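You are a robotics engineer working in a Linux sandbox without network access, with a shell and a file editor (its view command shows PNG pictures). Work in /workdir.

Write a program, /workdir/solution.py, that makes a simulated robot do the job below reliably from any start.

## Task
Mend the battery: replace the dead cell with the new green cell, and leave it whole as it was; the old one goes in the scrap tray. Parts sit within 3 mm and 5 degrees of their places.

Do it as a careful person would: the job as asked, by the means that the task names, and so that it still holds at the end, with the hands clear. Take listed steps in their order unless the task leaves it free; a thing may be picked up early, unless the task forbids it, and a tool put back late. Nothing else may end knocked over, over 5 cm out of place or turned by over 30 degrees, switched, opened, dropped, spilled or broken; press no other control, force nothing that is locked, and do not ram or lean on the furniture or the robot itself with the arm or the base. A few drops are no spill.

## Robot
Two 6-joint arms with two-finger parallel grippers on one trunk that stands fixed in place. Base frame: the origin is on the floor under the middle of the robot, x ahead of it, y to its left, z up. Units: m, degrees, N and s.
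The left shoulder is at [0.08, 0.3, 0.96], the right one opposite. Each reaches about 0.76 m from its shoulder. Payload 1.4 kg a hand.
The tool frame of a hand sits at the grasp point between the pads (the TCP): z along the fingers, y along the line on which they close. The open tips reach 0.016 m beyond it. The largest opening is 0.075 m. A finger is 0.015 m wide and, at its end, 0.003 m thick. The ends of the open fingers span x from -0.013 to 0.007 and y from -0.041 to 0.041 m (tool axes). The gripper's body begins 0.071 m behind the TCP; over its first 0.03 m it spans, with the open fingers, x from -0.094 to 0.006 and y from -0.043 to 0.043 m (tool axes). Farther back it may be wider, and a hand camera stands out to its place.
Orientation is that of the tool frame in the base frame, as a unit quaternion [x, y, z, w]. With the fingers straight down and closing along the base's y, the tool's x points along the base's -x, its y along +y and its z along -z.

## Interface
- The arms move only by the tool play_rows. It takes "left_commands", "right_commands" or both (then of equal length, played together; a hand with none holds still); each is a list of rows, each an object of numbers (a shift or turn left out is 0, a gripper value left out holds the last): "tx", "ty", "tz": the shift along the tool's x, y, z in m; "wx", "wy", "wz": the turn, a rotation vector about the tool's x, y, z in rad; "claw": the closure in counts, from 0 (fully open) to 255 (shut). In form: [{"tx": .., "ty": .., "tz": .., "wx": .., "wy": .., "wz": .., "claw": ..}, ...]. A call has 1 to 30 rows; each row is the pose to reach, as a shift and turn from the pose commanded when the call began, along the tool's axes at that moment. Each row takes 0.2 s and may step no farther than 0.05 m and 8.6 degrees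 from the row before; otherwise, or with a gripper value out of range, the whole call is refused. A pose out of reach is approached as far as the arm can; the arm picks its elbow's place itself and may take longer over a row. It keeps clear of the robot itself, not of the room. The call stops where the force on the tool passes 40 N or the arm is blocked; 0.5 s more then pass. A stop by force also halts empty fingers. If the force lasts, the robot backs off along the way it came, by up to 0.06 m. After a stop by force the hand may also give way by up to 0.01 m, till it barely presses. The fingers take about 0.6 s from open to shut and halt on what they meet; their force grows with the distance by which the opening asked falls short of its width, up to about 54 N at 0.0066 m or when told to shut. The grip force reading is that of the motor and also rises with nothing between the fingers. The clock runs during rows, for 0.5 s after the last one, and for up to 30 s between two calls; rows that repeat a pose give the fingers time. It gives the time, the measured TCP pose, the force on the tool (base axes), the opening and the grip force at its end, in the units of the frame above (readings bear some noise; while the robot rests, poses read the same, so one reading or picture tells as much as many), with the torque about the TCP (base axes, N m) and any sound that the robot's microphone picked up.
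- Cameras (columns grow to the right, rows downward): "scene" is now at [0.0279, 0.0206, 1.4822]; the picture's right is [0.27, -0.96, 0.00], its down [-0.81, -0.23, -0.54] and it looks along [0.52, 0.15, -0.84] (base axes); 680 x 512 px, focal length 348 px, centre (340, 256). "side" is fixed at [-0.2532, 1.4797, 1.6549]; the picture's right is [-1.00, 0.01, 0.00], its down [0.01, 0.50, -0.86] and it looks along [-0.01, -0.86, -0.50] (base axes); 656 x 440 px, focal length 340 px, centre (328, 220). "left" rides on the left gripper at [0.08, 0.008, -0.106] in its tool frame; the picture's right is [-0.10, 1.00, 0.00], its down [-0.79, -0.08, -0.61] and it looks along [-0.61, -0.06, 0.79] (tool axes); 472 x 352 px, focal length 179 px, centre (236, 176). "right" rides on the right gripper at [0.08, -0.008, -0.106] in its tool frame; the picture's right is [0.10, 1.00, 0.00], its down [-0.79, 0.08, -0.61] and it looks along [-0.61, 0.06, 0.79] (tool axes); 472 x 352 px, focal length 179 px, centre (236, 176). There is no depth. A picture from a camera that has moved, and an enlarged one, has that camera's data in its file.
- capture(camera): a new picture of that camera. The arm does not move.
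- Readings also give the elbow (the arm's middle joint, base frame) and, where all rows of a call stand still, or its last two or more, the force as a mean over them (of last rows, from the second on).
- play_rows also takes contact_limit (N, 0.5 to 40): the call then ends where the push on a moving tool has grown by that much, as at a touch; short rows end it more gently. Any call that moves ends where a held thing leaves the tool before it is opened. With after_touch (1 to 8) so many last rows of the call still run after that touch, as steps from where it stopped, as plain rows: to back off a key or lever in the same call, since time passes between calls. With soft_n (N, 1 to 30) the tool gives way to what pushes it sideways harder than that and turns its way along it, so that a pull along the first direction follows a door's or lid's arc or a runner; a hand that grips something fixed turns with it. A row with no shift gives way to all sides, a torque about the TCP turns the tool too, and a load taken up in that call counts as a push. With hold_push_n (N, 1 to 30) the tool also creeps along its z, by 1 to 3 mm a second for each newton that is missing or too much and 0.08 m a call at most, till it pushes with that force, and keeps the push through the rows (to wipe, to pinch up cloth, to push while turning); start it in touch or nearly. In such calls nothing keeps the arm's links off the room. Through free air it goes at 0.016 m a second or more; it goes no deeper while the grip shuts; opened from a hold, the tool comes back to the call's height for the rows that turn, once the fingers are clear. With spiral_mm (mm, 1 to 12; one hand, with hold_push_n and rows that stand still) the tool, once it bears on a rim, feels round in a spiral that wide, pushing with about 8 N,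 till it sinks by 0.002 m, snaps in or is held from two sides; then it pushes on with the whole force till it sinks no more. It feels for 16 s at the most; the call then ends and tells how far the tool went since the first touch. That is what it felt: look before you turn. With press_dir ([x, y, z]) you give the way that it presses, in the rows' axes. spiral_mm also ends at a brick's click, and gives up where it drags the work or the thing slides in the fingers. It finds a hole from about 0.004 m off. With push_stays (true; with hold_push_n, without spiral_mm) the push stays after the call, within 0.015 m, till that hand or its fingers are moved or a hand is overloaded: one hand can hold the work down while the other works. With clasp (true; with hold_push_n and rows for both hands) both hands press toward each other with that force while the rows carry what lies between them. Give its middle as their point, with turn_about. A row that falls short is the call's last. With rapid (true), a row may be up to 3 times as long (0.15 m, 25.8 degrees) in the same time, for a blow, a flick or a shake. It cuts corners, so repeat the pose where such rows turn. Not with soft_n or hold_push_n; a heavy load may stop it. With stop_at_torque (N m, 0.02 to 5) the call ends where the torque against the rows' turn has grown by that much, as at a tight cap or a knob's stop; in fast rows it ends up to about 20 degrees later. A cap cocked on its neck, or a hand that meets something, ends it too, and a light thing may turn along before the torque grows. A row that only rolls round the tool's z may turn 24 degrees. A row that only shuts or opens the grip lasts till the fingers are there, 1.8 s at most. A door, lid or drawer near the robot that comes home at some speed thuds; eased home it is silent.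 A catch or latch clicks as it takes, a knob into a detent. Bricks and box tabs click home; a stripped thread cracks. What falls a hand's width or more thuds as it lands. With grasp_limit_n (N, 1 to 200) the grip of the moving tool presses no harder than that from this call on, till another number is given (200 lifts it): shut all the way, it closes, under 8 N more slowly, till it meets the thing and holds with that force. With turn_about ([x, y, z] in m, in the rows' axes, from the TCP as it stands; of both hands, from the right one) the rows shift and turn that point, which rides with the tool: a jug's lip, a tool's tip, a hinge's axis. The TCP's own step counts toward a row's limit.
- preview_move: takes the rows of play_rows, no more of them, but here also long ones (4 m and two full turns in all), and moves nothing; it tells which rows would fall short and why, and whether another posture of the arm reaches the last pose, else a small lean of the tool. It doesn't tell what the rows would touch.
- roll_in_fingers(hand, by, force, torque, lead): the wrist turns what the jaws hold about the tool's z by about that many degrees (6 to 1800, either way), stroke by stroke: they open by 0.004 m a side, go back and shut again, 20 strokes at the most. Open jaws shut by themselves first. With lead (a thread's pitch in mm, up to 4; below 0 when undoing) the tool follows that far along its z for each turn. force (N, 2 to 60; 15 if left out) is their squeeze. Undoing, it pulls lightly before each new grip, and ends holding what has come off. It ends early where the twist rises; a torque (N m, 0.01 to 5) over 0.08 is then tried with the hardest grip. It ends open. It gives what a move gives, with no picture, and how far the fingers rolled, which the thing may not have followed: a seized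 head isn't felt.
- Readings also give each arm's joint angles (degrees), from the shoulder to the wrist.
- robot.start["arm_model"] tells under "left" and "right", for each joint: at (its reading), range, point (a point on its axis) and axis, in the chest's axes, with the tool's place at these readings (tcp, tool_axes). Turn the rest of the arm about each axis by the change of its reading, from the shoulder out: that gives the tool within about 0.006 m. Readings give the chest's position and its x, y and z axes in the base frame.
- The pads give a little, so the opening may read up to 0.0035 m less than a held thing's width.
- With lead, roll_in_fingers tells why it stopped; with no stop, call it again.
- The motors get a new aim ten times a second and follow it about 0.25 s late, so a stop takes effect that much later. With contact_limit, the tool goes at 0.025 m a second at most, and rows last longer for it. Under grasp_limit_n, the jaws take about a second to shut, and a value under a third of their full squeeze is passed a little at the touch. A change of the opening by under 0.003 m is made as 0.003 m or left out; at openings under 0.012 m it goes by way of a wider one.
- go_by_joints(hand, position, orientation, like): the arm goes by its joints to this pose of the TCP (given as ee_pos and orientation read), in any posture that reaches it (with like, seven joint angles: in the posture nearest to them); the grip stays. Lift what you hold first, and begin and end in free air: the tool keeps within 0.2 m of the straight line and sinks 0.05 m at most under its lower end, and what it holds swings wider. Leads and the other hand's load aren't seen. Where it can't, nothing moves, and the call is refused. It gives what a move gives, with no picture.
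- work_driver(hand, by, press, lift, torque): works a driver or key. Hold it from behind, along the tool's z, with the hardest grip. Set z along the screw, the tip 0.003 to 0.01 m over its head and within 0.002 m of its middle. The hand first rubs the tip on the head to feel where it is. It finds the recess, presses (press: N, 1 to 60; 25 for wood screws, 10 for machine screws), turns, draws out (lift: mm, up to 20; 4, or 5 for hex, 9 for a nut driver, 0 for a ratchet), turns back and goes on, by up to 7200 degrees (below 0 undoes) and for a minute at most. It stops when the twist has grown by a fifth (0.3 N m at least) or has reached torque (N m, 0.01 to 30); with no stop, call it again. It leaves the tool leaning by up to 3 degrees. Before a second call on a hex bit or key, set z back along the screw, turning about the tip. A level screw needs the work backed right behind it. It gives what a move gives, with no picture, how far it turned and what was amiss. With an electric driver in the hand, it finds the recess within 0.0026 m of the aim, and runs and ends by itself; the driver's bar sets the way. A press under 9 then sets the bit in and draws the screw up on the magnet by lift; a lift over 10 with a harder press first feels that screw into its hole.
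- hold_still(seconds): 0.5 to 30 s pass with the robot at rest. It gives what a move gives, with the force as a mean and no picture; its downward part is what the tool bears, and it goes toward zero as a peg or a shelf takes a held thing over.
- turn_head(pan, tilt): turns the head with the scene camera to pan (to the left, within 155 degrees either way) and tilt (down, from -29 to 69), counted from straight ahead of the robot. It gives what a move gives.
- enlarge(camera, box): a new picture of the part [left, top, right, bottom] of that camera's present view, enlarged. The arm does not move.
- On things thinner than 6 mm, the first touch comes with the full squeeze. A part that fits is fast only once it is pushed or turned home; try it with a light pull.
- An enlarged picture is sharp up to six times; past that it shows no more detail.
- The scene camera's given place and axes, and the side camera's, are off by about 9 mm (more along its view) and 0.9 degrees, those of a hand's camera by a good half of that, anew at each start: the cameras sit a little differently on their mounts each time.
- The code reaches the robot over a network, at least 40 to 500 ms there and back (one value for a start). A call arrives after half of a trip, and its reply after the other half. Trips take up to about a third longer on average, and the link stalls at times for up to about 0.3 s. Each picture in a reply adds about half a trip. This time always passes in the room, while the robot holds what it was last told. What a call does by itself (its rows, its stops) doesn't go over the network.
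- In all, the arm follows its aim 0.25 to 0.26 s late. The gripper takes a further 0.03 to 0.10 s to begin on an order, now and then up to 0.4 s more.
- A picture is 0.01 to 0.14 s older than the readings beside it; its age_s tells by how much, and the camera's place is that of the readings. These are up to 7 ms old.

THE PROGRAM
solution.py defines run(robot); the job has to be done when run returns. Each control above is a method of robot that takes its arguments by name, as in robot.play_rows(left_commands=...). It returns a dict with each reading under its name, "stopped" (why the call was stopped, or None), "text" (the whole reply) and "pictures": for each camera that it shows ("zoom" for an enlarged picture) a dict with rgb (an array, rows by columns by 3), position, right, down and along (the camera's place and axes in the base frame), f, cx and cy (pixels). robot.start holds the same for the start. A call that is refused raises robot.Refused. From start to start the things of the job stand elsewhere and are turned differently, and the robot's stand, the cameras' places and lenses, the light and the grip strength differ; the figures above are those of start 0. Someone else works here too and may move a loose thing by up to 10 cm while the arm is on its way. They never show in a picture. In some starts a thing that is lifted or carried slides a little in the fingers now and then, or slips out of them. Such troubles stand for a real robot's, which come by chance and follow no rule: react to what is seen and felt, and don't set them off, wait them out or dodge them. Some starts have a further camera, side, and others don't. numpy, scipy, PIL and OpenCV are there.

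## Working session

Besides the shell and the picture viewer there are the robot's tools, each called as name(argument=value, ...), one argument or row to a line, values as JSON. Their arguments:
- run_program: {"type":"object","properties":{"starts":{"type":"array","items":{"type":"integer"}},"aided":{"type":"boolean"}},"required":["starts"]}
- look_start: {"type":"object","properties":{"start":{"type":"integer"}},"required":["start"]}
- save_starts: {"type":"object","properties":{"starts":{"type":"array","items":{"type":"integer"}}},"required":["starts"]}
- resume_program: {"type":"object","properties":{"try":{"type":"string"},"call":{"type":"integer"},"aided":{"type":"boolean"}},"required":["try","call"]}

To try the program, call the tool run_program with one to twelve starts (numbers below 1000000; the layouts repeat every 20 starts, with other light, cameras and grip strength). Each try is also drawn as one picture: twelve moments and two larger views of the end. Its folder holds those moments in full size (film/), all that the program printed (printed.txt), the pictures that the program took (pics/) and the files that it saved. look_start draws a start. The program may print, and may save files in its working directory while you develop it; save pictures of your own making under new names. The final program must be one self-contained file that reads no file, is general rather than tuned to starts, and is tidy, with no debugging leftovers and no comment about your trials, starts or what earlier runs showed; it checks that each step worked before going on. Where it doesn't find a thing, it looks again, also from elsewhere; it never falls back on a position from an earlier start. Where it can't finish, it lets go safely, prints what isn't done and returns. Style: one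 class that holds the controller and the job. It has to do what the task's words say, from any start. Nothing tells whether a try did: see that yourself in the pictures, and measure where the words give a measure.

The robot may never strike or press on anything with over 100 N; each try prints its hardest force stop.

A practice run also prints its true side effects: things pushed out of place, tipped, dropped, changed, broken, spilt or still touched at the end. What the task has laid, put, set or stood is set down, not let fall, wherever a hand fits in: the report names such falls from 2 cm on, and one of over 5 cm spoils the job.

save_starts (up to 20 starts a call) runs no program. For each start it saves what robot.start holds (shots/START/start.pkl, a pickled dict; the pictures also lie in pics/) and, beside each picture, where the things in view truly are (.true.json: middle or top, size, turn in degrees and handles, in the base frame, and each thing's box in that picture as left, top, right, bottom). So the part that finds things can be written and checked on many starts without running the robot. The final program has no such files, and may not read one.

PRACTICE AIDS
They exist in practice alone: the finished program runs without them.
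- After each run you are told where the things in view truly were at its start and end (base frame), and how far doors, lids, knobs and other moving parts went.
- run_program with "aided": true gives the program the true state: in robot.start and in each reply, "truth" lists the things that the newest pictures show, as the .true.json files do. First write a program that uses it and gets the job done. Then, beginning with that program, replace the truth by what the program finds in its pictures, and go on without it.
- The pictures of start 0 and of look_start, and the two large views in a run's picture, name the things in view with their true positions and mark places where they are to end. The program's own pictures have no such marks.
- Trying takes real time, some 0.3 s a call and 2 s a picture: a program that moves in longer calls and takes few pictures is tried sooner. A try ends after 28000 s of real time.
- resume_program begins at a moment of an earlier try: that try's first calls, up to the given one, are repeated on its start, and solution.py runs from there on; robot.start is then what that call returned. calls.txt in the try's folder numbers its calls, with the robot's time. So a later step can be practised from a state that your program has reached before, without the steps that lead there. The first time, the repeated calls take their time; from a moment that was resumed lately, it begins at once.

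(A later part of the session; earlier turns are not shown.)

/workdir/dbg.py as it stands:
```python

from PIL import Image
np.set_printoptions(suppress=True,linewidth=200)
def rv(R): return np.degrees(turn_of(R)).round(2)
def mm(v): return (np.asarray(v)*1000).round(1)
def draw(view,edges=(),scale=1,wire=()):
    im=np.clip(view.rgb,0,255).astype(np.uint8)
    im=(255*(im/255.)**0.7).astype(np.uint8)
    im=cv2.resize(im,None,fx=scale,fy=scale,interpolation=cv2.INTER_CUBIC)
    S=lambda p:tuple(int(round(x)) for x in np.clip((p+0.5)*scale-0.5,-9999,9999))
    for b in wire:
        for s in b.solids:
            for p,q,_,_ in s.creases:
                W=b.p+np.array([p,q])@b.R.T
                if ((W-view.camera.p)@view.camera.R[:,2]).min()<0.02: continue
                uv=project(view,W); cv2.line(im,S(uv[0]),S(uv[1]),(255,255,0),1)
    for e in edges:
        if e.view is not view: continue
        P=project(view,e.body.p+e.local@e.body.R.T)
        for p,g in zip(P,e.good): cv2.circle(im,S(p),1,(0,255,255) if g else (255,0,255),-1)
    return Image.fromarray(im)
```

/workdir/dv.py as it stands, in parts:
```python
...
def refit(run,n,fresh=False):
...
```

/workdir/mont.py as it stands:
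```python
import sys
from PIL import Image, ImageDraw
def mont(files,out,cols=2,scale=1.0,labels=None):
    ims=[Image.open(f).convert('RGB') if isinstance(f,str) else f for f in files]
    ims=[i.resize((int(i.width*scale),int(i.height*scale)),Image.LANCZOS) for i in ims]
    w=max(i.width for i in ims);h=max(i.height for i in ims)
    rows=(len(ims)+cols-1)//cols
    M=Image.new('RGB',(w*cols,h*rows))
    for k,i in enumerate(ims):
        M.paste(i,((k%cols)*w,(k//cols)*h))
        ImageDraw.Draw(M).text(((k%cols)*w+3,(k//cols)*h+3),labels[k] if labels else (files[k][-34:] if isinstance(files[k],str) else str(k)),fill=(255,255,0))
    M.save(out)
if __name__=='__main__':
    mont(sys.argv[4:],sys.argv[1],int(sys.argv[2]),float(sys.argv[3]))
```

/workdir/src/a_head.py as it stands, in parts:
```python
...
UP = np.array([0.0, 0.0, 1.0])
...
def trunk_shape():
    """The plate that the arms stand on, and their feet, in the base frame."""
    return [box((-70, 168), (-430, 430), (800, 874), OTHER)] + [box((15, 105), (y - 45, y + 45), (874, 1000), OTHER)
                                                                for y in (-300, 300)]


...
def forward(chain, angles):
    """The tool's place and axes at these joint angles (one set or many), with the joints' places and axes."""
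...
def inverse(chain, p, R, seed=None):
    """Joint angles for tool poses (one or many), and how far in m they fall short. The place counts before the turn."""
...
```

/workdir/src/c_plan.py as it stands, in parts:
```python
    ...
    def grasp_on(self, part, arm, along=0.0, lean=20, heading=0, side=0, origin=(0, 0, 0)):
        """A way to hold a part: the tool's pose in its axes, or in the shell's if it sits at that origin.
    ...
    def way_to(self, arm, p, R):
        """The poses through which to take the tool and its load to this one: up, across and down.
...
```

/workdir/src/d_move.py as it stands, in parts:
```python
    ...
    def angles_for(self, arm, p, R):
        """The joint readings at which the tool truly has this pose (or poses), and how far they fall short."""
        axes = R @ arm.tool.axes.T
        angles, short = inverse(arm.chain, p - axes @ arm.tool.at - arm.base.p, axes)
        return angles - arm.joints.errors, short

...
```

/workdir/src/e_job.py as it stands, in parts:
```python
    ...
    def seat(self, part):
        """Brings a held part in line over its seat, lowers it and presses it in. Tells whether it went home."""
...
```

run_program(
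  starts=[105,110,95,96,97,98,99,100,101,102,103,104],
)

```text
start 105: the program ran to its end; ended at 350 s after 291 calls; force stops 0; side effects: none; picture: runs/033_start105/film.png
truly, at the start (base frame, m): battery shell middle [0.492, 0.226, 0.755], turned -51.0 degrees; green cell middle [0.34, 0.167, 0.753], turned -140.0 degrees; black battery cover middle [0.483, 0.237, 0.766], turned -51.0 degrees; scrap tray top [0.647, 0.059, 0.744], turned -165.0 degrees; red controller card middle [0.365, 0.361, 0.786], turned -45.0 degrees; blue bumper middle [0.283, 0.263, 0.747], turned -45.0 degrees; red bumper middle [0.25, 0.296, 0.747], turned -45.0 degrees; white dust filter middle [0.324, 0.402, 0.79], turned -45.0 degrees; cradle middle [0.385, 0.187, 0.747], turned -57.0 degrees; yellow bumper middle [0.218, 0.328, 0.747], turned -45.0 degrees; case fan middle [0.286, 0.44, 0.781], turned -45.0 degrees; fan rack middle [0.324, 0.402, 0.75], turned -45.0 degrees; green bumper middle [0.185, 0.361, 0.747], turned -45.0 degrees; leaflet middle [0.677, 0.331, 0.873], turned -46.0 degrees; scrap tray middle [0.647, 0.059, 0.752], turned -165.0 degrees; drive store base middle [0.136, 0.561, 0.814], turned -45.0 degrees
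truly, at the end (base frame, m): battery shell middle [0.498, 0.226, 0.755], turned -51.0 degrees; green cell middle [0.485, 0.234, 0.757], turned -51.0 degrees; black battery cover middle [0.489, 0.237, 0.766], turned -51.0 degrees; dead cell middle [0.654, 0.064, 0.753], turned -15.0 degrees; scrap tray top [0.647, 0.059, 0.744], turned -165.0 degrees; case fan middle [0.286, 0.44, 0.781], turned -45.0 degrees; white dust filter middle [0.324, 0.402, 0.79], turned -45.0 degrees; green bumper middle [0.185, 0.361, 0.747], turned -45.0 degrees; red controller card middle [0.365, 0.361, 0.786], turned -45.0 degrees; yellow bumper middle [0.218, 0.328, 0.747], turned -45.0 degrees; fan rack middle [0.324, 0.402, 0.75], turned -45.0 degrees; drive store base middle [0.136, 0.561, 0.814], turned -45.0 degrees; red bumper middle [0.25, 0.296, 0.747], turned -45.0 degrees; blue bumper middle [0.283, 0.263, 0.747], turned -45.0 degrees; top bar middle [0.214, 0.639, 0.753], turned -45.0 degrees; green banded hard disk middle [0.029, 0.711, 0.796], turned -45.0 degrees
FAULTS []
The battery is mended, and the dead cell is in the scrap tray.

start 110: the program ran to its end; ended at 357 s after 296 calls; force stops 1, the hardest at 49 N; side effects: none; picture: runs/033_start110/film.png
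truly, at the start (base frame, m): battery shell middle [0.507, 0.261, 0.755], turned -35.0 degrees; green cell middle [0.438, 0.086, 0.749], turned 63.0 degrees; black battery cover middle [0.494, 0.27, 0.766], turned -35.0 degrees; scrap tray top [0.622, 0.024, 0.744], turned -2.0 degrees; cradle middle [0.334, 0.228, 0.747], turned -45.0 degrees; red controller card middle [0.294, 0.431, 0.786], turned -45.0 degrees; blue bumper middle [0.212, 0.334, 0.747], turned -45.0 degrees; red bumper middle [0.18, 0.366, 0.747], turned -45.0 degrees; white dust filter middle [0.253, 0.472, 0.79], turned -45.0 degrees; yellow bumper middle [0.147, 0.399, 0.747], turned -45.0 degrees; fan rack middle [0.253, 0.472, 0.75], turned -45.0 degrees; case fan middle [0.215, 0.511, 0.781], turned -45.0 degrees; green bumper middle [0.115, 0.431, 0.747], turned -45.0 degrees; scrap tray middle [0.622, 0.024, 0.752], turned -2.0 degrees; black knurled nut middle [0.053, 0.476, 0.748], turned -45.0 degrees
truly, at the end (base frame, m): battery shell middle [0.509, 0.263, 0.755], turned -35.0 degrees; green cell middle [0.494, 0.267, 0.757], turned -35.0 degrees; black battery cover middle [0.497, 0.271, 0.766], turned -35.0 degrees; dead cell middle [0.628, 0.029, 0.753], turned -17.0 degrees; scrap tray top [0.622, 0.024, 0.744], turned -2.0 degrees; white dust filter middle [0.253, 0.472, 0.79], turned -45.0 degrees; red controller card middle [0.294, 0.431, 0.786], turned -45.0 degrees; case fan middle [0.215, 0.511, 0.781], turned -45.0 degrees; yellow bumper middle [0.147, 0.399, 0.747], turned -45.0 degrees; fan rack middle [0.253, 0.472, 0.75], turned -45.0 degrees; red bumper middle [0.18, 0.366, 0.747], turned -45.0 degrees; green bumper middle [0.115, 0.431, 0.747], turned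 -45.0 degrees; blue bumper middle [0.212, 0.334, 0.747], turned -45.0 degrees; black knurled nut middle [0.053, 0.476, 0.748], turned -45.0 degrees; drive store base middle [0.066, 0.631, 0.814], turned -45.0 degrees; cradle middle [0.334, 0.228, 0.747], turned -45.0 degrees
FAULTS []
Trouble: the left arm was stopped: stopped in row 12 (left hand): the force on the tool passed its limit at 49 N (the readings are from after the stop); the commanded pose is now the measured one
The battery is mended, and the dead cell is in the scrap tray.

start 95: the program ran to its end; ended at 344 s after 290 calls; force stops 0; side effects: none; picture: runs/033_start95/film.png
truly, at the start (base frame, m): battery shell middle [0.497, 0.247, 0.755], turned -62.0 degrees; green cell middle [0.407, 0.146, 0.749], turned -172.0 degrees; black battery cover middle [0.49, 0.26, 0.766], turned -62.0 degrees; scrap tray top [0.628, -0.072, 0.744], turned -45.0 degrees; cradle middle [0.334, 0.228, 0.747], turned -45.0 degrees; red controller card middle [0.294, 0.431, 0.786], turned -45.0 degrees; blue bumper middle [0.212, 0.334, 0.747], turned -45.0 degrees; red bumper middle [0.18, 0.366, 0.747], turned -45.0 degrees; white dust filter middle [0.253, 0.472, 0.79], turned -45.0 degrees; yellow bumper middle [0.147, 0.399, 0.747], turned -45.0 degrees; fan rack middle [0.253, 0.472, 0.75], turned -45.0 degrees; case fan middle [0.215, 0.511, 0.781], turned -45.0 degrees; green bumper middle [0.115, 0.431, 0.747], turned -45.0 degrees; black knurled nut middle [0.053, 0.476, 0.748], turned -45.0 degrees; scrap tray middle [0.628, -0.072, 0.752], turned -45.0 degrees
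truly, at the end (base frame, m): battery shell middle [0.494, 0.252, 0.755], turned -61.0 degrees; green cell middle [0.482, 0.262, 0.757], turned -61.0 degrees; black battery cover middle [0.487, 0.265, 0.766], turned -61.0 degrees; dead cell middle [0.618, -0.062, 0.753], turned -30.0 degrees; scrap tray top [0.628, -0.072, 0.744], turned -45.0 degrees; red controller card middle [0.294, 0.431, 0.786], turned -45.0 degrees; white dust filter middle [0.253, 0.472, 0.79], turned -45.0 degrees; case fan middle [0.215, 0.511, 0.781], turned -45.0 degrees; fan rack middle [0.253, 0.472, 0.75], turned -45.0 degrees; red bumper middle [0.18, 0.366, 0.747], turned -45.0 degrees; yellow bumper middle [0.147, 0.399, 0.747], turned -45.0 degrees; blue bumper middle [0.212, 0.334, 0.747], turned -45.0 degrees; green bumper middle [0.115, 0.431, 0.747], turned -45.0 degrees; black knurled nut middle [0.053, 0.476, 0.748], turned -45.0 degrees; cradle middle [0.334, 0.228, 0.747], turned -45.0 degrees; drive store base middle [0.066, 0.631, 0.814], turned -45.0 degrees
FAULTS []
The battery is mended, and the dead cell is in the scrap tray.

start 96: the program ran to its end; ended at 487 s after 278 calls; force stops 0; side effects: none; picture: runs/033_start96/film.png
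truly, at the start (base frame, m): battery shell middle [0.466, 0.164, 0.755], turned -64.0 degrees; green cell middle [0.369, -0.021, 0.749], turned -12.0 degrees; black battery cover middle [0.459, 0.178, 0.766], turned -64.0 degrees; scrap tray top [0.569, -0.116, 0.744], turned -77.0 degrees; red controller card middle [0.294, 0.29, 0.786], turned -45.0 degrees; white dust filter middle [0.253, 0.331, 0.79], turned -45.0 degrees; blue bumper middle [0.212, 0.192, 0.747], turned -45.0 degrees; cradle middle [0.334, 0.087, 0.747], turned -45.0 degrees; fan rack middle [0.253, 0.331, 0.75], turned -45.0 degrees; red bumper middle [0.18, 0.225, 0.747], turned -45.0 degrees; case fan middle [0.215, 0.369, 0.781], turned -45.0 degrees; yellow bumper middle [0.147, 0.257, 0.747], turned -45.0 degrees; scrap tray middle [0.569, -0.116, 0.752], turned -77.0 degrees; drive store base middle [0.076, 0.458, 0.822], turned -27.0 degrees
truly, at the end (base frame, m): battery shell middle [0.472, 0.163, 0.755], turned -73.0 degrees; green cell middle [0.463, 0.175, 0.757], turned -73.0 degrees; black battery cover middle [0.467, 0.177, 0.766], turned -73.0 degrees; dead cell middle [0.573, -0.118, 0.753], turned -61.0 degrees; scrap tray top [0.569, -0.116, 0.744], turned -77.0 degrees; case fan middle [0.215, 0.369, 0.781], turned -45.0 degrees; white dust filter middle [0.253, 0.331, 0.79], turned -45.0 degrees; red controller card middle [0.294, 0.29, 0.786], turned -45.0 degrees; fan rack middle [0.253, 0.331, 0.75], turned -45.0 degrees; drive store base middle [0.076, 0.458, 0.822], turned -27.0 degrees; top bar middle [0.144, 0.568, 0.753], turned -45.0 degrees; leaflet middle [0.281, 0.705, 0.873], turned -45.0 degrees; red bumper middle [0.18, 0.225, 0.747], turned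 -45.0 degrees; blue bumper middle [0.212, 0.192, 0.747], turned -45.0 degrees; cradle middle [0.334, 0.087, 0.747], turned -45.0 degrees; green banded hard disk middle [-0.042, 0.64, 0.796], turned -45.0 degrees
FAULTS []
Trouble: the cover is not where it should be
The battery is mended, and the dead cell is in the scrap tray.

start 97: the program ran to its end; ended at 264 s after 176 calls; force stops 0; side effects: none; picture: runs/033_start97/film.png
truly, at the start (base frame, m): battery shell middle [0.564, 0.261, 0.755], turned -77.0 degrees; green cell middle [0.423, 0.409, 0.749], turned -110.0 degrees; black battery cover middle [0.56, 0.275, 0.766], turned -77.0 degrees; scrap tray top [0.628, -0.001, 0.744], turned -45.0 degrees; cradle middle [0.334, 0.299, 0.747], turned -45.0 degrees; blue bumper middle [0.212, 0.404, 0.747], turned -45.0 degrees; red bumper middle [0.18, 0.437, 0.747], turned -45.0 degrees; red controller card middle [0.294, 0.502, 0.786], turned -45.0 degrees; yellow bumper middle [0.147, 0.47, 0.747], turned -45.0 degrees; white dust filter middle [0.253, 0.543, 0.79], turned -45.0 degrees; green bumper middle [0.115, 0.502, 0.747], turned -45.0 degrees; fan rack middle [0.253, 0.543, 0.75], turned -45.0 degrees; case fan middle [0.215, 0.581, 0.781], turned -45.0 degrees; scrap tray middle [0.628, -0.001, 0.752], turned -45.0 degrees
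truly, at the end (base frame, m): battery shell middle [0.545, 0.216, 0.755], turned -94.0 degrees; green cell middle [0.546, 0.301, 0.757], turned -94.0 degrees; green cell middle [0.423, 0.409, 0.749], turned -110.0 degrees; green cell middle [0.536, 0.161, 0.757], turned -94.0 degrees; white clamp strip middle [0.326, 0.42, 0.746], turned 46.0 degrees; black battery cover middle [0.453, 0.279, 0.758], turned -104.0 degrees; dead cell middle [0.998, 0.191, 0.749], turned -87.0 degrees; scrap tray top [0.628, -0.001, 0.744], turned -45.0 degrees; red controller card middle [0.294, 0.502, 0.786], turned -45.0 degrees; white dust filter middle [0.253, 0.543, 0.79], turned -45.0 degrees; red bumper middle [0.18, 0.437, 0.747], turned -45.0 degrees; blue bumper middle [0.212, 0.404, 0.747], turned -45.0 degrees; yellow bumper middle [0.147, 0.47, 0.747], turned -45.0 degrees; case fan middle [0.215, 0.581, 0.781], turned -45.0 degrees; green bumper middle [0.115, 0.502, 0.747], turned -45.0 degrees; fan rack middle [0.253, 0.543, 0.75], turned -45.0 degrees
FAULTS []
Trouble: the dead cell slipped out of the fingers
Trouble: there is no room to move the dead cell
Trouble: there is no room to move the dead cell
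Trouble: there is no room to move the dead cell
Trouble: there is no room to move the dead cell
Trouble: there is no room to move the dead cell
Trouble: there is no room to move the dead cell
Not done: putting the dead cell in the scrap tray; putting the new cell in; fitting the clamp strip; fitting the cover; putting the battery back in its place; the last check

start 98: the program ran to its end; ended at 339 s after 268 calls; force stops 0; side effects: none; picture: runs/033_start98/film.png
truly, at the start (base frame, m): battery shell middle [0.516, 0.221, 0.755], turned -55.0 degrees; green cell middle [0.416, 0.089, 0.749], turned 4.0 degrees; black battery cover middle [0.507, 0.234, 0.766], turned -55.0 degrees; scrap tray top [0.628, -0.072, 0.744], turned -45.0 degrees; cradle middle [0.334, 0.228, 0.747], turned -45.0 degrees; red controller card middle [0.294, 0.431, 0.786], turned -45.0 degrees; blue bumper middle [0.212, 0.334, 0.747], turned -45.0 degrees; red bumper middle [0.18, 0.366, 0.747], turned -45.0 degrees; white dust filter middle [0.253, 0.472, 0.79], turned -45.0 degrees; yellow bumper middle [0.147, 0.399, 0.747], turned -45.0 degrees; fan rack middle [0.253, 0.472, 0.75], turned -45.0 degrees; case fan middle [0.215, 0.511, 0.781], turned -45.0 degrees; green bumper middle [0.115, 0.431, 0.747], turned -45.0 degrees; scrap tray middle [0.628, -0.072, 0.752], turned -45.0 degrees
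truly, at the end (base frame, m): battery shell middle [0.519, 0.218, 0.755], turned -55.0 degrees; green cell middle [0.505, 0.227, 0.757], turned -55.0 degrees; black battery cover middle [0.51, 0.23, 0.766], turned -55.0 degrees; dead cell middle [0.623, -0.058, 0.753], turned -45.0 degrees; scrap tray top [0.628, -0.072, 0.744], turned -45.0 degrees; red controller card middle [0.294, 0.431, 0.786], turned -45.0 degrees; white dust filter middle [0.253, 0.472, 0.79], turned -45.0 degrees; case fan middle [0.215, 0.511, 0.781], turned -45.0 degrees; fan rack middle [0.253, 0.472, 0.75], turned -45.0 degrees; red bumper middle [0.18, 0.366, 0.747], turned -45.0 degrees; yellow bumper middle [0.147, 0.399, 0.747], turned -45.0 degrees; blue bumper middle [0.212, 0.334, 0.747], turned -45.0 degrees; green bumper middle [0.115, 0.431, 0.747], turned -45.0 degrees; cradle middle [0.334, 0.228, 0.747], turned -45.0 degrees; drive store base middle [0.066, 0.631, 0.814], turned -45.0 degrees; top bar middle [0.144, 0.709, 0.753], turned -45.0 degrees
FAULTS []
The battery is mended, and the dead cell is in the scrap tray.

start 99: the program ran to its end; ended at 452 s after 306 calls; force stops 0; side effects: none; picture: runs/033_start99/film.png
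truly, at the start (base frame, m): battery shell middle [0.464, 0.268, 0.755], turned -40.0 degrees; green cell middle [0.317, 0.169, 0.749], turned 95.0 degrees; black battery cover middle [0.453, 0.278, 0.766], turned -40.0 degrees; scrap tray top [0.653, -0.01, 0.744], turned 134.0 degrees; red controller card middle [0.33, 0.396, 0.786], turned -45.0 degrees; blue bumper middle [0.247, 0.298, 0.747], turned -45.0 degrees; red bumper middle [0.215, 0.331, 0.747], turned -45.0 degrees; white dust filter middle [0.289, 0.437, 0.79], turned -45.0 degrees; yellow bumper middle [0.182, 0.363, 0.747], turned -45.0 degrees; cradle middle [0.37, 0.193, 0.747], turned -45.0 degrees; case fan middle [0.25, 0.475, 0.781], turned -45.0 degrees; fan rack middle [0.289, 0.437, 0.75], turned -45.0 degrees; green bumper middle [0.15, 0.396, 0.747], turned -45.0 degrees; drive store base middle [0.101, 0.596, 0.814], turned -45.0 degrees; scrap tray middle [0.653, -0.01, 0.752], turned 134.0 degrees
truly, at the end (base frame, m): battery shell middle [0.47, 0.265, 0.755], turned -39.0 degrees; green cell middle [0.455, 0.271, 0.757], turned -39.0 degrees; black battery cover middle [0.458, 0.275, 0.766], turned -39.0 degrees; dead cell middle [0.656, -0.007, 0.753], turned -16.0 degrees; scrap tray top [0.645, -0.007, 0.744], turned 133.0 degrees; case fan middle [0.25, 0.475, 0.781], turned -45.0 degrees; white dust filter middle [0.289, 0.437, 0.79], turned -45.0 degrees; red controller card middle [0.33, 0.396, 0.786], turned -45.0 degrees; green bumper middle [0.15, 0.396, 0.747], turned -45.0 degrees; yellow bumper middle [0.182, 0.363, 0.747], turned -45.0 degrees; fan rack middle [0.289, 0.437, 0.75], turned -45.0 degrees; red bumper middle [0.215, 0.331, 0.747], turned -45.0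 degrees; blue bumper middle [0.247, 0.298, 0.747], turned -45.0 degrees; drive store base middle [0.101, 0.596, 0.814], turned -45.0 degrees; top bar middle [0.179, 0.674, 0.753], turned -45.0 degrees; cradle middle [0.37, 0.193, 0.747], turned -45.0 degrees
FAULTS [('battery', '1', 'high'), ('cover', '1', 'high'), ('dead cell', '1', 'high')]
Trouble: the dead cell is not where it should be
The battery is mended, and the dead cell is in the scrap tray.

start 100: the program ran to its end; ended at 512 s after 346 calls; force stops 0; side effects: none; picture: runs/033_start100/film.png
truly, at the start (base frame, m): battery shell middle [0.487, 0.237, 0.755], turned -25.0 degrees; green cell middle [0.381, 0.15, 0.749], turned 66.0 degrees; black battery cover middle [0.473, 0.244, 0.766], turned -25.0 degrees; scrap tray top [0.64, 0.035, 0.744], turned 90.0 degrees; red controller card middle [0.294, 0.431, 0.786], turned -45.0 degrees; blue bumper middle [0.212, 0.334, 0.747], turned -45.0 degrees; red bumper middle [0.18, 0.366, 0.747], turned -45.0 degrees; white dust filter middle [0.253, 0.472, 0.79], turned -45.0 degrees; cradle middle [0.334, 0.228, 0.747], turned -45.0 degrees; yellow bumper middle [0.147, 0.399, 0.747], turned -45.0 degrees; case fan middle [0.215, 0.511, 0.781], turned -45.0 degrees; fan rack middle [0.253, 0.472, 0.75], turned -45.0 degrees; green bumper middle [0.115, 0.431, 0.747], turned -45.0 degrees; scrap tray middle [0.64, 0.035, 0.752], turned 90.0 degrees
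truly, at the end (base frame, m): battery shell middle [0.486, 0.236, 0.755], turned -25.0 degrees; green cell middle [0.47, 0.238, 0.757], turned -25.0 degrees; black battery cover middle [0.472, 0.243, 0.766], turned -25.0 degrees; dead cell middle [0.643, 0.032, 0.753], turned -43.0 degrees; scrap tray top [0.64, 0.035, 0.744], turned 90.0 degrees; red controller card middle [0.294, 0.431, 0.786], turned -45.0 degrees; white dust filter middle [0.253, 0.472, 0.79], turned -45.0 degrees; case fan middle [0.215, 0.511, 0.781], turned -45.0 degrees; fan rack middle [0.253, 0.472, 0.75], turned -45.0 degrees; yellow bumper middle [0.147, 0.399, 0.747], turned -45.0 degrees; red bumper middle [0.18, 0.366, 0.747], turned -45.0 degrees; green bumper middle [0.115, 0.431, 0.747], turned -45.0 degrees; blue bumper middle [0.212, 0.334, 0.747], turned -45.0 degrees; cradle middle [0.334, 0.228, 0.747], turned -45.0 degrees; drive store base middle [0.066, 0.631, 0.814], turned -45.0 degrees; top bar middle [0.144, 0.709, 0.753], turned -45.0 degrees
FAULTS []
Trouble: the battery is not where it should be
Trouble: the clamp strip is not where it should be
The battery is mended, and the dead cell is in the scrap tray.

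start 101: the program ran to its end; ended at 410 s after 241 calls; force stops 1, the hardest at 45 N; side effects: none; picture: runs/033_start101/film.png
truly, at the start (base frame, m): battery shell middle [0.494, 0.2, 0.755], turned -82.0 degrees; green cell middle [0.403, 0.065, 0.749], turned 177.0 degrees; black battery cover middle [0.492, 0.215, 0.766], turned -82.0 degrees; scrap tray top [0.588, -0.014, 0.744], turned -19.0 degrees; red controller card middle [0.259, 0.396, 0.786], turned -45.0 degrees; cradle middle [0.299, 0.193, 0.747], turned -45.0 degrees; blue bumper middle [0.177, 0.298, 0.747], turned -45.0 degrees; white dust filter middle [0.218, 0.437, 0.79], turned -45.0 degrees; fan rack middle [0.218, 0.437, 0.75], turned -45.0 degrees; yellow bumper middle [0.112, 0.363, 0.747], turned -45.0 degrees; case fan middle [0.18, 0.475, 0.781], turned -45.0 degrees; green bumper middle [0.079, 0.396, 0.747], turned -45.0 degrees; scrap tray middle [0.588, -0.014, 0.752], turned -19.0 degrees
truly, at the end (base frame, m): battery shell middle [0.497, 0.218, 0.755], turned -80.0 degrees; green cell middle [0.489, 0.232, 0.757], turned -80.0 degrees; black battery cover middle [0.494, 0.233, 0.766], turned -80.0 degrees; dead cell middle [0.593, -0.016, 0.753], turned -34.0 degrees; scrap tray top [0.588, -0.014, 0.744], turned -19.0 degrees; red controller card middle [0.259, 0.396, 0.786], turned -45.0 degrees; white dust filter middle [0.218, 0.437, 0.79], turned -45.0 degrees; case fan middle [0.18, 0.475, 0.781], turned -45.0 degrees; fan rack middle [0.218, 0.437, 0.75], turned -45.0 degrees; yellow bumper middle [0.112, 0.363, 0.747], turned -45.0 degrees; green bumper middle [0.079, 0.396, 0.747], turned -45.0 degrees; blue bumper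 middle [0.177, 0.298, 0.747], turned -45.0 degrees; drive store base middle [0.03, 0.596, 0.814], turned -45.0 degrees; top bar middle [0.108, 0.674, 0.753], turned -45.0 degrees; cradle middle [0.299, 0.193, 0.747], turned -45.0 degrees; leaflet middle [0.245, 0.811, 0.873], turned -45.0 degrees
FAULTS [('battery', '2', 'high'), ('clamp strip', '1', 'high')]
The battery is mended, and the dead cell is in the scrap tray.

start 102: the program ran to its end; ended at 419 s after 300 calls; force stops 0; side effects: none; picture: runs/033_start102/film.png
truly, at the start (base frame, m): battery shell middle [0.485, 0.209, 0.755], turned -16.0 degrees; green cell middle [0.344, 0.119, 0.752], turned 145.0 degrees; black battery cover middle [0.471, 0.213, 0.766], turned -16.0 degrees; scrap tray top [0.407, 0.047, 0.744], turned 43.0 degrees; red controller card middle [0.259, 0.396, 0.786], turned -45.0 degrees; blue bumper middle [0.177, 0.298, 0.747], turned -45.0 degrees; cradle middle [0.296, 0.168, 0.747], turned -50.0 degrees; white dust filter middle [0.218, 0.437, 0.79], turned -45.0 degrees; scrap tray middle [0.407, 0.047, 0.752], turned 43.0 degrees; fan rack middle [0.218, 0.437, 0.75], turned -45.0 degrees; yellow bumper middle [0.112, 0.363, 0.747], turned -45.0 degrees; case fan middle [0.18, 0.475, 0.781], turned -45.0 degrees; green bumper middle [0.079, 0.396, 0.747], turned -45.0 degrees; leaflet middle [0.716, 0.284, 0.873], turned -44.0 degrees
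truly, at the end (base frame, m): battery shell middle [0.487, 0.204, 0.755], turned -16.0 degrees; green cell middle [0.471, 0.203, 0.757], turned -16.0 degrees; black battery cover middle [0.472, 0.209, 0.766], turned -16.0 degrees; dead cell middle [0.409, 0.048, 0.753], turned 43.0 degrees; scrap tray top [0.407, 0.047, 0.744], turned 43.0 degrees; red controller card middle [0.259, 0.396, 0.786], turned -45.0 degrees; white dust filter middle [0.218, 0.437, 0.79], turned -45.0 degrees; case fan middle [0.18, 0.475, 0.781], turned -45.0 degrees; fan rack middle [0.218, 0.437, 0.75], turned -45.0 degrees; yellow bumper middle [0.112, 0.363, 0.747], turned -45.0 degrees; blue bumper middle [0.177, 0.298, 0.747], turned -45.0 degrees; green bumper middle [0.079, 0.396, 0.747], turned -45.0 degrees; drive store base middle [0.03, 0.596, 0.814], turned -45.0 degrees; top bar middle [0.108, 0.674, 0.753], turned -45.0 degrees; scrap tray middle [0.407, 0.047, 0.752], turned 43.0 degrees; cradle middle [0.296, 0.168, 0.747], turned -51.0 degrees
FAULTS []
Trouble: the cover is not where it should be
The battery is mended, and the dead cell is in the scrap tray.

start 103: the program ran to its end; ended at 322 s after 230 calls; force stops 0; side effects: none; picture: runs/033_start103/film.png
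truly, at the start (base frame, m): battery shell middle [0.441, 0.044, 0.755], turned -59.0 degrees; green cell middle [0.527, 0.114, 0.749], turned 15.0 degrees; black battery cover middle [0.434, 0.057, 0.766], turned -59.0 degrees; scrap tray top [0.593, -0.107, 0.744], turned -45.0 degrees; cradle middle [0.299, 0.193, 0.747], turned -45.0 degrees; blue bumper middle [0.177, 0.298, 0.747], turned -45.0 degrees; red controller card middle [0.259, 0.396, 0.786], turned -45.0 degrees; scrap tray middle [0.593, -0.107, 0.752], turned -45.0 degrees; white dust filter middle [0.218, 0.437, 0.79], turned -45.0 degrees; yellow bumper middle [0.112, 0.363, 0.747], turned -45.0 degrees; fan rack middle [0.218, 0.437, 0.75], turned -45.0 degrees; case fan middle [0.18, 0.475, 0.781], turned -45.0 degrees; green bumper middle [0.079, 0.396, 0.747], turned -45.0 degrees
truly, at the end (base frame, m): battery shell middle [0.441, 0.056, 0.755], turned -58.0 degrees; green cell middle [0.429, 0.066, 0.757], turned -58.0 degrees; black battery cover middle [0.433, 0.069, 0.766], turned -58.0 degrees; dead cell middle [0.602, -0.106, 0.753], turned 165.0 degrees; scrap tray top [0.594, -0.105, 0.744], turned -45.0 degrees; red controller card middle [0.259, 0.396, 0.786], turned -45.0 degrees; white dust filter middle [0.218, 0.437, 0.79], turned -45.0 degrees; case fan middle [0.18, 0.475, 0.781], turned -45.0 degrees; fan rack middle [0.218, 0.437, 0.75], turned -45.0 degrees; yellow bumper middle [0.112, 0.363, 0.747], turned -45.0 degrees; blue bumper middle [0.177, 0.298, 0.747], turned -45.0 degrees; green bumper middle [0.079, 0.396, 0.747], turned -45.0 degrees; black knurled nut middle [0.018, 0.441, 0.748], turned -45.0 degrees; drive store base middle [0.03, 0.596, 0.814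], turned -45.0 degrees; cradle middle [0.299, 0.193, 0.747], turned -45.0 degrees; top bar middle [0.108, 0.674, 0.753], turned -45.0 degrees
FAULTS []
The battery is mended, and the dead cell is in the scrap tray.

start 104: the program ran to its end; ended at 465 s after 346 calls; force stops 0; side effects: none; picture: runs/033_start104/film.png
truly, at the start (base frame, m): battery shell middle [0.509, 0.28, 0.755], turned -26.0 degrees; green cell middle [0.42, 0.152, 0.749], turned -10.0 degrees; black battery cover middle [0.496, 0.287, 0.766], turned -26.0 degrees; scrap tray top [0.499, 0.03, 0.744], turned 108.0 degrees; cradle middle [0.334, 0.228, 0.747], turned -45.0 degrees; red controller card middle [0.294, 0.431, 0.786], turned -45.0 degrees; blue bumper middle [0.212, 0.334, 0.747], turned -45.0 degrees; red bumper middle [0.18, 0.366, 0.747], turned -45.0 degrees; white dust filter middle [0.253, 0.472, 0.79], turned -45.0 degrees; yellow bumper middle [0.147, 0.399, 0.747], turned -45.0 degrees; scrap tray middle [0.499, 0.03, 0.752], turned 108.0 degrees; fan rack middle [0.253, 0.472, 0.75], turned -45.0 degrees; case fan middle [0.215, 0.511, 0.781], turned -45.0 degrees; green bumper middle [0.115, 0.431, 0.747], turned -45.0 degrees
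truly, at the end (base frame, m): battery shell middle [0.507, 0.28, 0.755], turned -26.0 degrees; green cell middle [0.492, 0.282, 0.757], turned -26.0 degrees; black battery cover middle [0.494, 0.286, 0.766], turned -26.0 degrees; dead cell middle [0.5, 0.031, 0.753], turned -72.0 degrees; scrap tray top [0.499, 0.029, 0.744], turned 108.0 degrees; red controller card middle [0.294, 0.431, 0.786], turned -45.0 degrees; white dust filter middle [0.253, 0.472, 0.79], turned -45.0 degrees; case fan middle [0.215, 0.511, 0.781], turned -45.0 degrees; fan rack middle [0.253, 0.472, 0.75], turned -45.0 degrees; red bumper middle [0.18, 0.366, 0.747], turned -45.0 degrees; yellow bumper middle [0.147, 0.399, 0.747], turned -45.0 degrees; blue bumper middle [0.212, 0.334, 0.747], turned -45.0 degrees; green bumper middle [0.115, 0.431, 0.747], turned -45.0 degrees; cradle middle [0.334, 0.228, 0.747], turned -45.0 degrees; drive store base middle [0.066, 0.631, 0.814], turned -45.0 degrees; top bar middle [0.144, 0.709, 0.753], turned -45.0 degrees
FAULTS []
Trouble: the new cell slipped out of the fingers
Trouble: the clamp strip is not where it should be
The battery is mended, and the dead cell is in the scrap tray.
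```

```bash
cd /workdir; grep -n -B14 -A12 "slipped" runs/033_start97/log.txt | head -44 | cut -c1-200; echo; grep -n -B12 -A8 "passed its limit" runs/033_start110/log.txt | head -30 | cut -c1-200; echo; grep -n -A7 "INJECT" runs/033_start101/log.txt runs/033_start99/log.txt | cut -d: -f2- | cut -c1-230
```

```text
173-[155 209.0]   fit56 r4 battery:0.78(654/801,209/313)
174-[155 209.0]   fit57 r12 battery:0.78(651/800,206/311)
175-[156 212.0]        play left 3 [] p [548.3 233.9 766.7] F [0.9, 0.6, 2.3] w 0.0316
176-[157 213.4]        play left 2 [] p [548.7 233.7 766.6] F [0.2, 0.4, 1.7] w 0.0168
177-[158 216.0]        play left 8 [] p [548.2 233.3 784.1] F [-1.6, -0.3, -0.8] w 0.0168
178-[161 216.0]   fit58 r4 battery:0.81(282/332,73/103) cover:0.91(205/224,30/32) clamp strip:0.85(5/5,1/1) dead cell:0.66(43/67,23/30) new cell:0.84(4/4,3/3) scrap tray:0.86(73/85,35/35)
179-[161 216.0]   fit59 r12 battery:0.82(286/333,75/103) cover:0.92(206/225,31/32) clamp strip:0.85(5/5,1/1) dead cell:0.63(43/71,22/31) new cell:0.84(4/4,3/3) scrap tray:0.86(73/85,34/34)
180-[161 216.0]      in hand dead cell [1.  0.3 1.3] [-0.    0.19  0.39]
181-[161 216.0]      off seat dead cell [[-0.1, -1.3, 16.6], [-0.1, -1.1, 16.4]]
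182-[161 216.0] plan dead cell left lean 35   -> [635.7  -7.9 759.6] -32 tilt 12 True 0.6s
183-[161 216.0] set_down dead cell scrap tray
184-[162 219.5]        play left 1 [] p [548.  233.2 807. ] F [-0.1, 0.5, -1.5] w 0.0168
185-[163 219.5]    !! stopped in row 10 (left hand): the held thing left the tool; the commanded pose is now the measured one None
186-[163 222.2]        play left 27 [] p [575.3 150.5 809.9] F [-1.2, 0.6, -0.3] w 0.0
187:[163 222.2] FAIL in travel the dead cell slipped out of the fingers
188:[163 222.2] FAIL in set_down the dead cell slipped out of the fingers
189-[163 222.2] RECOVER
190-[164 223.6]        play left 2 [] p [575.2 150.5 809.9] F [1.2, 0.2, 0.6] w 0.032
191-[165 225.6]        play left 6 [] p [574.9 150.4 862.6] F [-0.6, 0.1, -0.1] w 0.032
192-[165 225.6] find dead cell
193-[168 225.6]   fit60 r12 battery:0.61(483/748,154/331)
194-[168 225.6]   fit61 r12 battery:0.57(467/747,134/326)
195-[168 225.6]   fit62 r12 battery:0.54(418/737,143/350)
196-[168 225.6]   fit63 r12 battery:0.57(461/758,146/354)
197-[168 225.6]   fit64 r12 battery:0.57(481/794,149/365)
198-[170 225.6]   fit65 r12 dead cell:0.07(0/98,0/27)
199-[170 225.6]   fit66 r12 dead cell:0.07(0/98,0/27)
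200-[171 225.6]   fit67 r12 dead cell:0.05(0/118,0/65)

362-[313 317.7]   fit111 r12 cover:0.91(231/255,50/53) battery:0.87(309/343,56/67)
363-[313 317.7]      off seat cover [[-0.4, -0.5, 0.1], [-0.4, -0.3, -0.0]]
364-[313 317.7] == step done True
365-[313 317.7]    state [('battery', [542.9, 239.3, 740.1], -93.7), ('dead cell', [639.9, 33.3, 754.3], -16.8), ('scrap tray', [637.7, 27.7, 740.0], -2.4)]
366-[313 317.7] plan battery left lean 20   -> [510. 274. 740.] -35 tilt 0 True 0.2s
367-[313 317.7] clasp battery ('cover', 'left', 0, 20, 0, 0)
368-[314 319.7]        play left 2 [] p [543.4 239.2 823.3] F [1.2, -0.4, -1.0] w 0.0749
369-[315 321.1]        play left 4 [] p [543.5 241.1 831. ] F [-4.4, 0.4, -0.4] w 0.0749
370-[316 323.3]        play left 27 [] p [534.6 242.6 826.7] F [1.7, -0.4, -0.3] w 0.0749
371-[319 323.3]   fit112 r4 battery:0.61(199/326,33/56)
372-[319 323.3]   fit113 r12 battery:0.64(203/326,36/56)
373-[320 325.7]        play left 20 [] p [539.9 242.2 819.8] F [-0.8, 0.7, -0.2] w 0.0749
374:[321 325.7]    !! stopped in row 12 (left hand): the force on the tool passed its limit at 49 N (the readings are from after the stop); the commanded pose is now the measured one None
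375-[321 328.6]        play left 16 [] p [554.5 254.5 843.5] F [-3.3, -1.0, 13.0] w 0.0749
376:[321 328.6] FAIL in clasp the left arm was stopped: stopped in row 12 (left hand): the force on the tool passed its limit at 49 N (the readings are from after the stop); the commanded pose is now 
377-[321 328.6] RECOVER
378-[321 328.6]    state [('battery', [543.1, 239.6, 740.1], -93.7), ('dead cell', [639.9, 33.3, 754.3], -16.8), ('scrap tray', [637.7, 27.7, 740.0], -2.4)]
379-[321 328.6]    truth []
380-[321 328.6] plan battery left lean 10   -> [510. 274. 740.] -35 tilt 0 True 0.2s
381-[321 328.6] clasp battery ('cover', 'left', 0, 10, 0, 0)
382-[322 329.9]        play left 2 [] p [548.9 255.1 835. ] F [-4.2, 0.3, -0.2] w 0.0749
383-[323 331.7]        play left 6 [] p [545.  240.  830.3] F [3.7, 0.2, -1.0] w 0.0749
384-[326 331.7]   fit114 r4 battery:0.88(302/338,57/65)

127:[111 180.4] INJECT high clamp strip
runs/033_start101/log.txt-128-[112 185.4]        play left 9 ['contact_limit'] p [499.4 453.5 756.4] F [-3.0, -1.0, 16.5] w 0.0125
runs/033_start101/log.txt-129-[113 187.6]        play left 6 ['contact_limit'] p [495.1 454.8 748. ] F [-4.7, -2.0, 34.6] w 0.0125
 the force on the tool passed its limit at 45 N (the readings are from after the stop); the commanded pose is now the measured one None
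runs/033_start101/log.txt-131-[114 189.0]        play left 4 ['contact_limit'] p [499.9 456.  756.9] F [-0.1, -0.3, 16.1] w 0.0125
runs/033_start101/log.txt-132-[115 191.9]        play left 2 [] p [501.8 456.  760.3] F [-1.1, 0.1, -0.1] w 0.0316
runs/033_start101/log.txt-133-[116 194.1]        play left 6 [] p [496.5 454.2 800.4] F [2.2, 1.0, -1.0] w 0.0316
0.92(199/203,9/10)
--
59:[53 61.2] INJECT high battery
 the force on the tool changed by as much as was asked; the commanded pose now lies on the row's line, as far along as the tool got None
runs/033_start99/log.txt-61-[54 66.1]        play left 9 ['contact_limit'] p [479.8 225.7 772.2] F [-3.2, 1.7, 1.4] w 0.0493
runs/033_start99/log.txt-62-[55 67.7]        play left 2 [] p [480.6 225.6 772.4] F [-2.4, -0.2, 0.4] w 0.075
runs/033_start99/log.txt-63-[56 69.7]        play left 6 [] p [480.2 225.2 823.5] F [-0.7, -0.1, -1.3] w 0.075
0.92(327/361,80/82)
0.92(327/361,80/82)
runs/033_start99/log.txt-66-[59 69.7] pull_off cover
--
113:[100 127.4] INJECT high cover
runs/033_start99/log.txt-114-[101 131.4]        play left 7 ['contact_limit'] p [589.7 167.5 758.7] F [1.4, 0.3, 12.7] w 0.0493
 the force on the tool changed by as much as was asked; the commanded pose now lies on the row's line, as far along as the tool got None
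runs/033_start99/log.txt-116-[102 133.5]        play left 5 ['contact_limit'] p [589.9 164.5 759.3] F [-4.7, 0.3, 4.6] w 0.0493
runs/033_start99/log.txt-117-[103 134.9]        play left 2 [] p [589.  163.8 758.2] F [-0.9, 1.1, 1.0] w 0.075
runs/033_start99/log.txt-118-[104 136.9]        play left 6 [] p [588.2 165.2 807. ] F [-1.3, 0.8, -0.2] w 0.075
0.98(302/309,49/49)
0.98(302/309,49/49)
--
205:[178 245.1] INJECT high dead cell
runs/033_start99/log.txt-206-[179 250.5]        play left 14 ['contact_limit'] p [651.3  -5.3 766.3] F [-2.2, 1.8, 6.1] w 0.0167
runs/033_start99/log.txt-207-[180 252.5]        play left 6 ['contact_limit'] p [656.4  -7.9 763.8] F [-3.7, 2.7, 14.2] w 0.0167
runs/033_start99/log.txt-208-[181 254.7]        play left 7 ['contact_limit'] p [656.3  -7.1 759.7] F [0.3, -1.0, 16.5] w 0.0167
runs/033_start99/log.txt-209-[182 256.1]        play left 2 [] p [654.7  -5.8 754.3] F [0.9, -0.6, 11.8] w 0.0319
runs/033_start99/log.txt-210-[183 258.1]        play left 6 [] p [630.1   5.3 770.2] F [4.0, -1.3, -1.6] w 0.0319
0.37(9/37,0/5)
0.39(10/41,0/3)
```

```bash
cd /workdir; sed -n '/^def chain_of/,$p' src/a_head.py; cat > t56.py <<'E'
from dv import *
for n in (111,112):
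    m,views,things,reach,guess=refit('runs/033_start110',n)
    a=m.left; print(n,np.degrees(a.joints.angles).round(1),np.degrees(a.joints.errors).round(1),m.reading['left_joint angles'])
    g=m.grasp_on(m.cover,a,0,20,0,0,m.cover.seat[0])
    for up in (0,0.022,0.06,0.07):
        an,sh=m.angles_for(a,m.shell.p+m.shell.R@g.at+up*UP,m.shell.R@g.axes); print('  ',up,np.degrees(an).round(1),sh)
print(np.degrees(a.chain.limits).round())
E
python3 t56.py; sed -n '335,362p' runs/033_start110/log.txt | grep -v fit | cut -c1-150
```

```text
def chain_of(model, chest):
    """An arm's joints; the elbow is kept bent, since a stretched arm is hard to control."""
    used = np.linalg.norm(model["axis"], axis=1) > 0.5
    limits = np.radians(model["range"])[used].T
    limits[0, 2] = np.radians(28)
    return SimpleNamespace(used=used, at=np.radians(model["at"])[used], limits=limits,
                           points=np.array(model["point"])[used] + chest, axes=unit(np.array(model["axis"])[used]),
                           p=np.array(model["tcp"]) + chest, R=turn(turn_of(np.array(model["tool_axes"]).T)))


def forward(chain, angles):
    """The tool's place and axes at these joint angles (one set or many), with the joints' places and axes."""
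    R = np.broadcast_to(np.eye(3), angles.shape[:-1] + (3, 3))
    shift, points, axes = np.zeros(R.shape[:-1]), [], []
    for point, axis, angle in zip(chain.points, chain.axes, np.moveaxis(angles - chain.at, -1, 0)):
        points.append(R @ point + shift)
        axes.append(R @ axis)
        R = R @ turn(np.multiply.outer(angle, axis))
        shift = points[-1] - R @ point
    return R @ chain.p + shift, R @ chain.R, np.stack(points, -2), np.stack(axes, -2)


def inverse(chain, p, R, seed=None):
    """Joint angles for tool poses (one or many), and how far in m they fall short. The place counts before the turn."""
    low, high = chain.limits if seed is None else (seed - 1, seed + 1)
    if seed is None:
        way, known = p - chain.points[0], chain.p - chain.points[0]
        seed = np.tile(np.radians([0.0, 40.0, 75.0, 50.0, 90.0, 0.0]), p.shape[:-1] + (1,))
        seed[..., 0] = chain.at[0] + chain.axes[0, 2] * (np.arctan2(way[..., 1], way[..., 0]) - np.arctan2(known[1], known[0]))
    angles = seed
    for _ in range(25):
        at, axes_now, points, axes = forward(chain, angles)
        error = np.concatenate([p - at, 0.1 * turn_of(R @ np.swapaxes(axes_now, -1, -2))], -1)
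        if np.abs(error).max(initial=0) < 1e-6:
            break
        slope = np.concatenate([np.cross(axes, at[..., None, :] - points), 0.1 * axes], -1)
        for _ in range(2):
            change = np.linalg.solve(slope @ np.swapaxes(slope, -1, -2) + 2e-5 * np.eye(6), slope @ error[..., None])[..., 0]
            slope[angles == np.where(change > 0, high, low)] = 0
        angles = np.clip(angles + change / np.maximum(1.0, np.abs(change).max(-1, keepdims=True) / 0.35), low, high)
    return angles, np.linalg.norm(error, axis=-1)


def limbs_of(chain, angles):
    """Rough bodies for the upper arm, the forearm and the wrist."""
    _, _, points, axes = forward(chain, angles)
    return [SimpleNamespace(p=a, R=np.c_[unit(b - a), axes[1], np.cross(unit(b - a), axes[1])],
                            solids=[box((-45, 1000 * np.linalg.norm(b - a) + 45), (-42, 42), depth, OTHER)])
            for a, b, depth in zip(points[1:], points[2:], ((-45, 45), (-35, 90), (-45, 45)))]


def claw_for(opening):
    return int(round(255 * np.clip(1 - opening / 0.075, 0, 1)))
111 [  7.3  55.2  58.5  70.  105.3  97. ] [ 1.   0.4 -1.2 -2.5  3.7 -2.2] [7.2, 55.7, 0.0, 57.6, 70.6, 105.3, 96.9]
   0 [  4.1  59.9  61.5  61.5  66.3 -86.3] 8.541196269069367e-08
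   0.022 [  4.1  58.1  59.6  65.1  66.3 -86.3] 9.000636277811797e-08
   0.06 [  4.1  56.1  54.8  72.   66.3 -86.3] 1.703144814195995e-07
   0.07 [  4.1  55.7  53.1  74.   66.3 -86.3] 2.2885520871231226e-07
112 [ 4.9 74.6 21.2 88.4 91.7 31.9] [ 1.   0.4 -1.2 -2.6  3.7 -2.2] [4.9, 75.3, 0.0, 19.5, 89.3, 91.8, 31.9]
   0 [  4.   59.7  61.8  61.3  66.3 -86.4] 8.184669967995695e-08
   0.022 [  4.   57.9  60.   64.9  66.3 -86.4] 8.532312386661329e-08
   0.06 [  4.   55.8  55.3  71.7  66.3 -86.4] 1.5835625724134732e-07
   0.07 [  4.   55.5  53.6  73.7  66.3 -86.4] 2.1163234398857935e-07
[[-148.  -88.   28.  -88.    2. -118.]
 [ 173.  118.  175.   88.  178.  118.]]
[291 297.6]      in hand cover [ 1.  -0.1  0.4] [-0.3  -0.06  0.22]
[291 297.6]      off seat cover [[1.3, 1.0, 41.4], [1.3, 0.6, 41.7]]
[292 300.0]        play left 5 [] p [543.3 237.7 780.9] F [-1.2, 0.5, -0.2] w 0.0492
[295 300.0]      in hand cover [ 0.9 -0.1  0.3] [-0.33 -0.04  0.21]
[295 300.0]      off seat cover [[1.0, -1.2, 8.9], [1.0, -0.2, 8.8]]
[296 301.6]        play left 1 [] p [542.4 237.5 778.6] F [1.5, -0.8, -1.2] w 0.0492
[299 301.6]      in hand cover [ 0.3 -0.1  0.4] [-0.36  0.02  0.2 ]
[299 301.6]      off seat cover [[0.8, -2.2, 6.0], [0.8, -1.0, 5.6]]
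[300 303.3]        play left 1 [] p [543.9 237.8 781.4] F [4.3, -1.1, -1.6] w 0.0492
[303 303.3]      in hand cover [ 0.6 -0.1  0.4] [-0.4  -0.01  0.19]
[303 303.3]      off seat cover [[0.2, -0.4, 8.6], [0.2, -0.5, 8.9]]
[304 305.1]        play left 2 [] p [545.3 237.7 778.7] F [-3.1, 0.8, 0.7] w 0.0492
[305 306.3]        play left 3 [] p [544.2 238.6 776.5] F [1.1, -2.3, 5.0] w 0.0492
[306 307.6]        play left 4 [] p [543.3 238.5 773.8] F [2.6, -2.7, 12.3] w 0.0492
[307 309.8]        play left 8 ['hold_push_n', 'press_dir'] p [542.9 238.6 772.4] F [0.4, -2.5, 20.3] w 0.0492
[308 309.8]    !! stopped in row 8 (left hand): it sank and bears again, or is held from two sides; the commanded pose is now the measured one snap
[308 314.8]        play left 8 ['hold_push_n', 'press_dir', 'spiral_mm'] p [542.5 239.1 772.2] F [2.2, -1.8, 4.1] w 0.0492
[309 315.9]        play left 2 [] p [542.4 238.8 772. ] F [0.2, -0.5, 1.1] w 0.0749
[310 317.7]        play left 6 [] p [542.4 240.1 823.3] F [-0.3, 0.5, -1.4] w 0.0749
```

```bash
cd /workdir; cat > t56.py <<'E'
from dv import *
m,views,things,reach,guess=refit('runs/033_start110',111); m.trunk.solids=trunk_shape()
a=m.left
g=m.grasp_on(m.cover,a,0,20,0,0,m.cover.seat[0])
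p,R=m.shell.p+m.shell.R@g.at+0.06*UP,m.shell.R@g.axes
W=m.way_to(a,p,R)
for q,ax in W: print(mm(q),np.degrees(m.angles_for(a,q,ax)[0]).round())
angles=m.angles_for(a,p,R)[0]; swing=angles-a.joints.angles; sh=np.linspace(0,1,14)[:,None]
axes=forward(a.chain,a.joints.angles+sh*swing)[1]; P=a.p+sh*(forward(a.chain,angles)[0]-a.p)
an,short=inverse(a.chain,P,axes)
for x,s,q in zip(an,short,forward(a.chain,a.joints.angles+sh*swing)[0]): print(np.degrees(x).round(),round(s*1000,1),mm(q))
E
python3 t56.py; sed -n '314,322p' runs/033_start110/calls.txt
```

```text
[542.1 239.9 828.1] [  6.  60.  48.  75. 101.  78.]
[543.1 240.3 832.8] [  4.  56.  55.  72.  66. -86.]
[  7.  55.  59.  70. 105.  97.] 0.0 [530.8 241.5 821. ]
[  6.  59.  52.  73. 102.  82.] 0.0 [519.9 235.8 822.6]
[ 6. 62. 45. 76. 99. 67.] 0.0 [509.7 232.6 825. ]
[ 5. 67. 37. 80. 96. 53.] 0.0 [500.8 231.7 827.7]
[ 5. 71. 28. 84. 93. 39.] 0.4 [493.7 232.8 830.5]
[ 5. 71. 28. 83. 90. 26.] 2.6 [488.8 235.5 832.7]
[ 5. 71. 28. 88. 88. 13.] 27.2 [486.3 239.1 834.3]
[ 5. 71. 28. 88. 84. -3.] 28.0 [486.4 243.  835.1]
[  6.  71.  28.  82.  81. -15.] 3.6 [489.  246.5 835.1]
[  6.  71.  28.  83.  78. -29.] 2.0 [494.  249.  834.4]
[  6.  70.  30.  83.  75. -43.] 0.0 [501.2 249.8 833.4]
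[  5.  64.  40.  79.  72. -57.] 0.0 [510.1 248.7 832.4]
[  5.  60.  48.  75.  69. -72.] 0.0 [520.3 245.2 832. ]
[  4.  56.  55.  72.  66. -86.] 0.0 [531.3 239.3 832.6]
```

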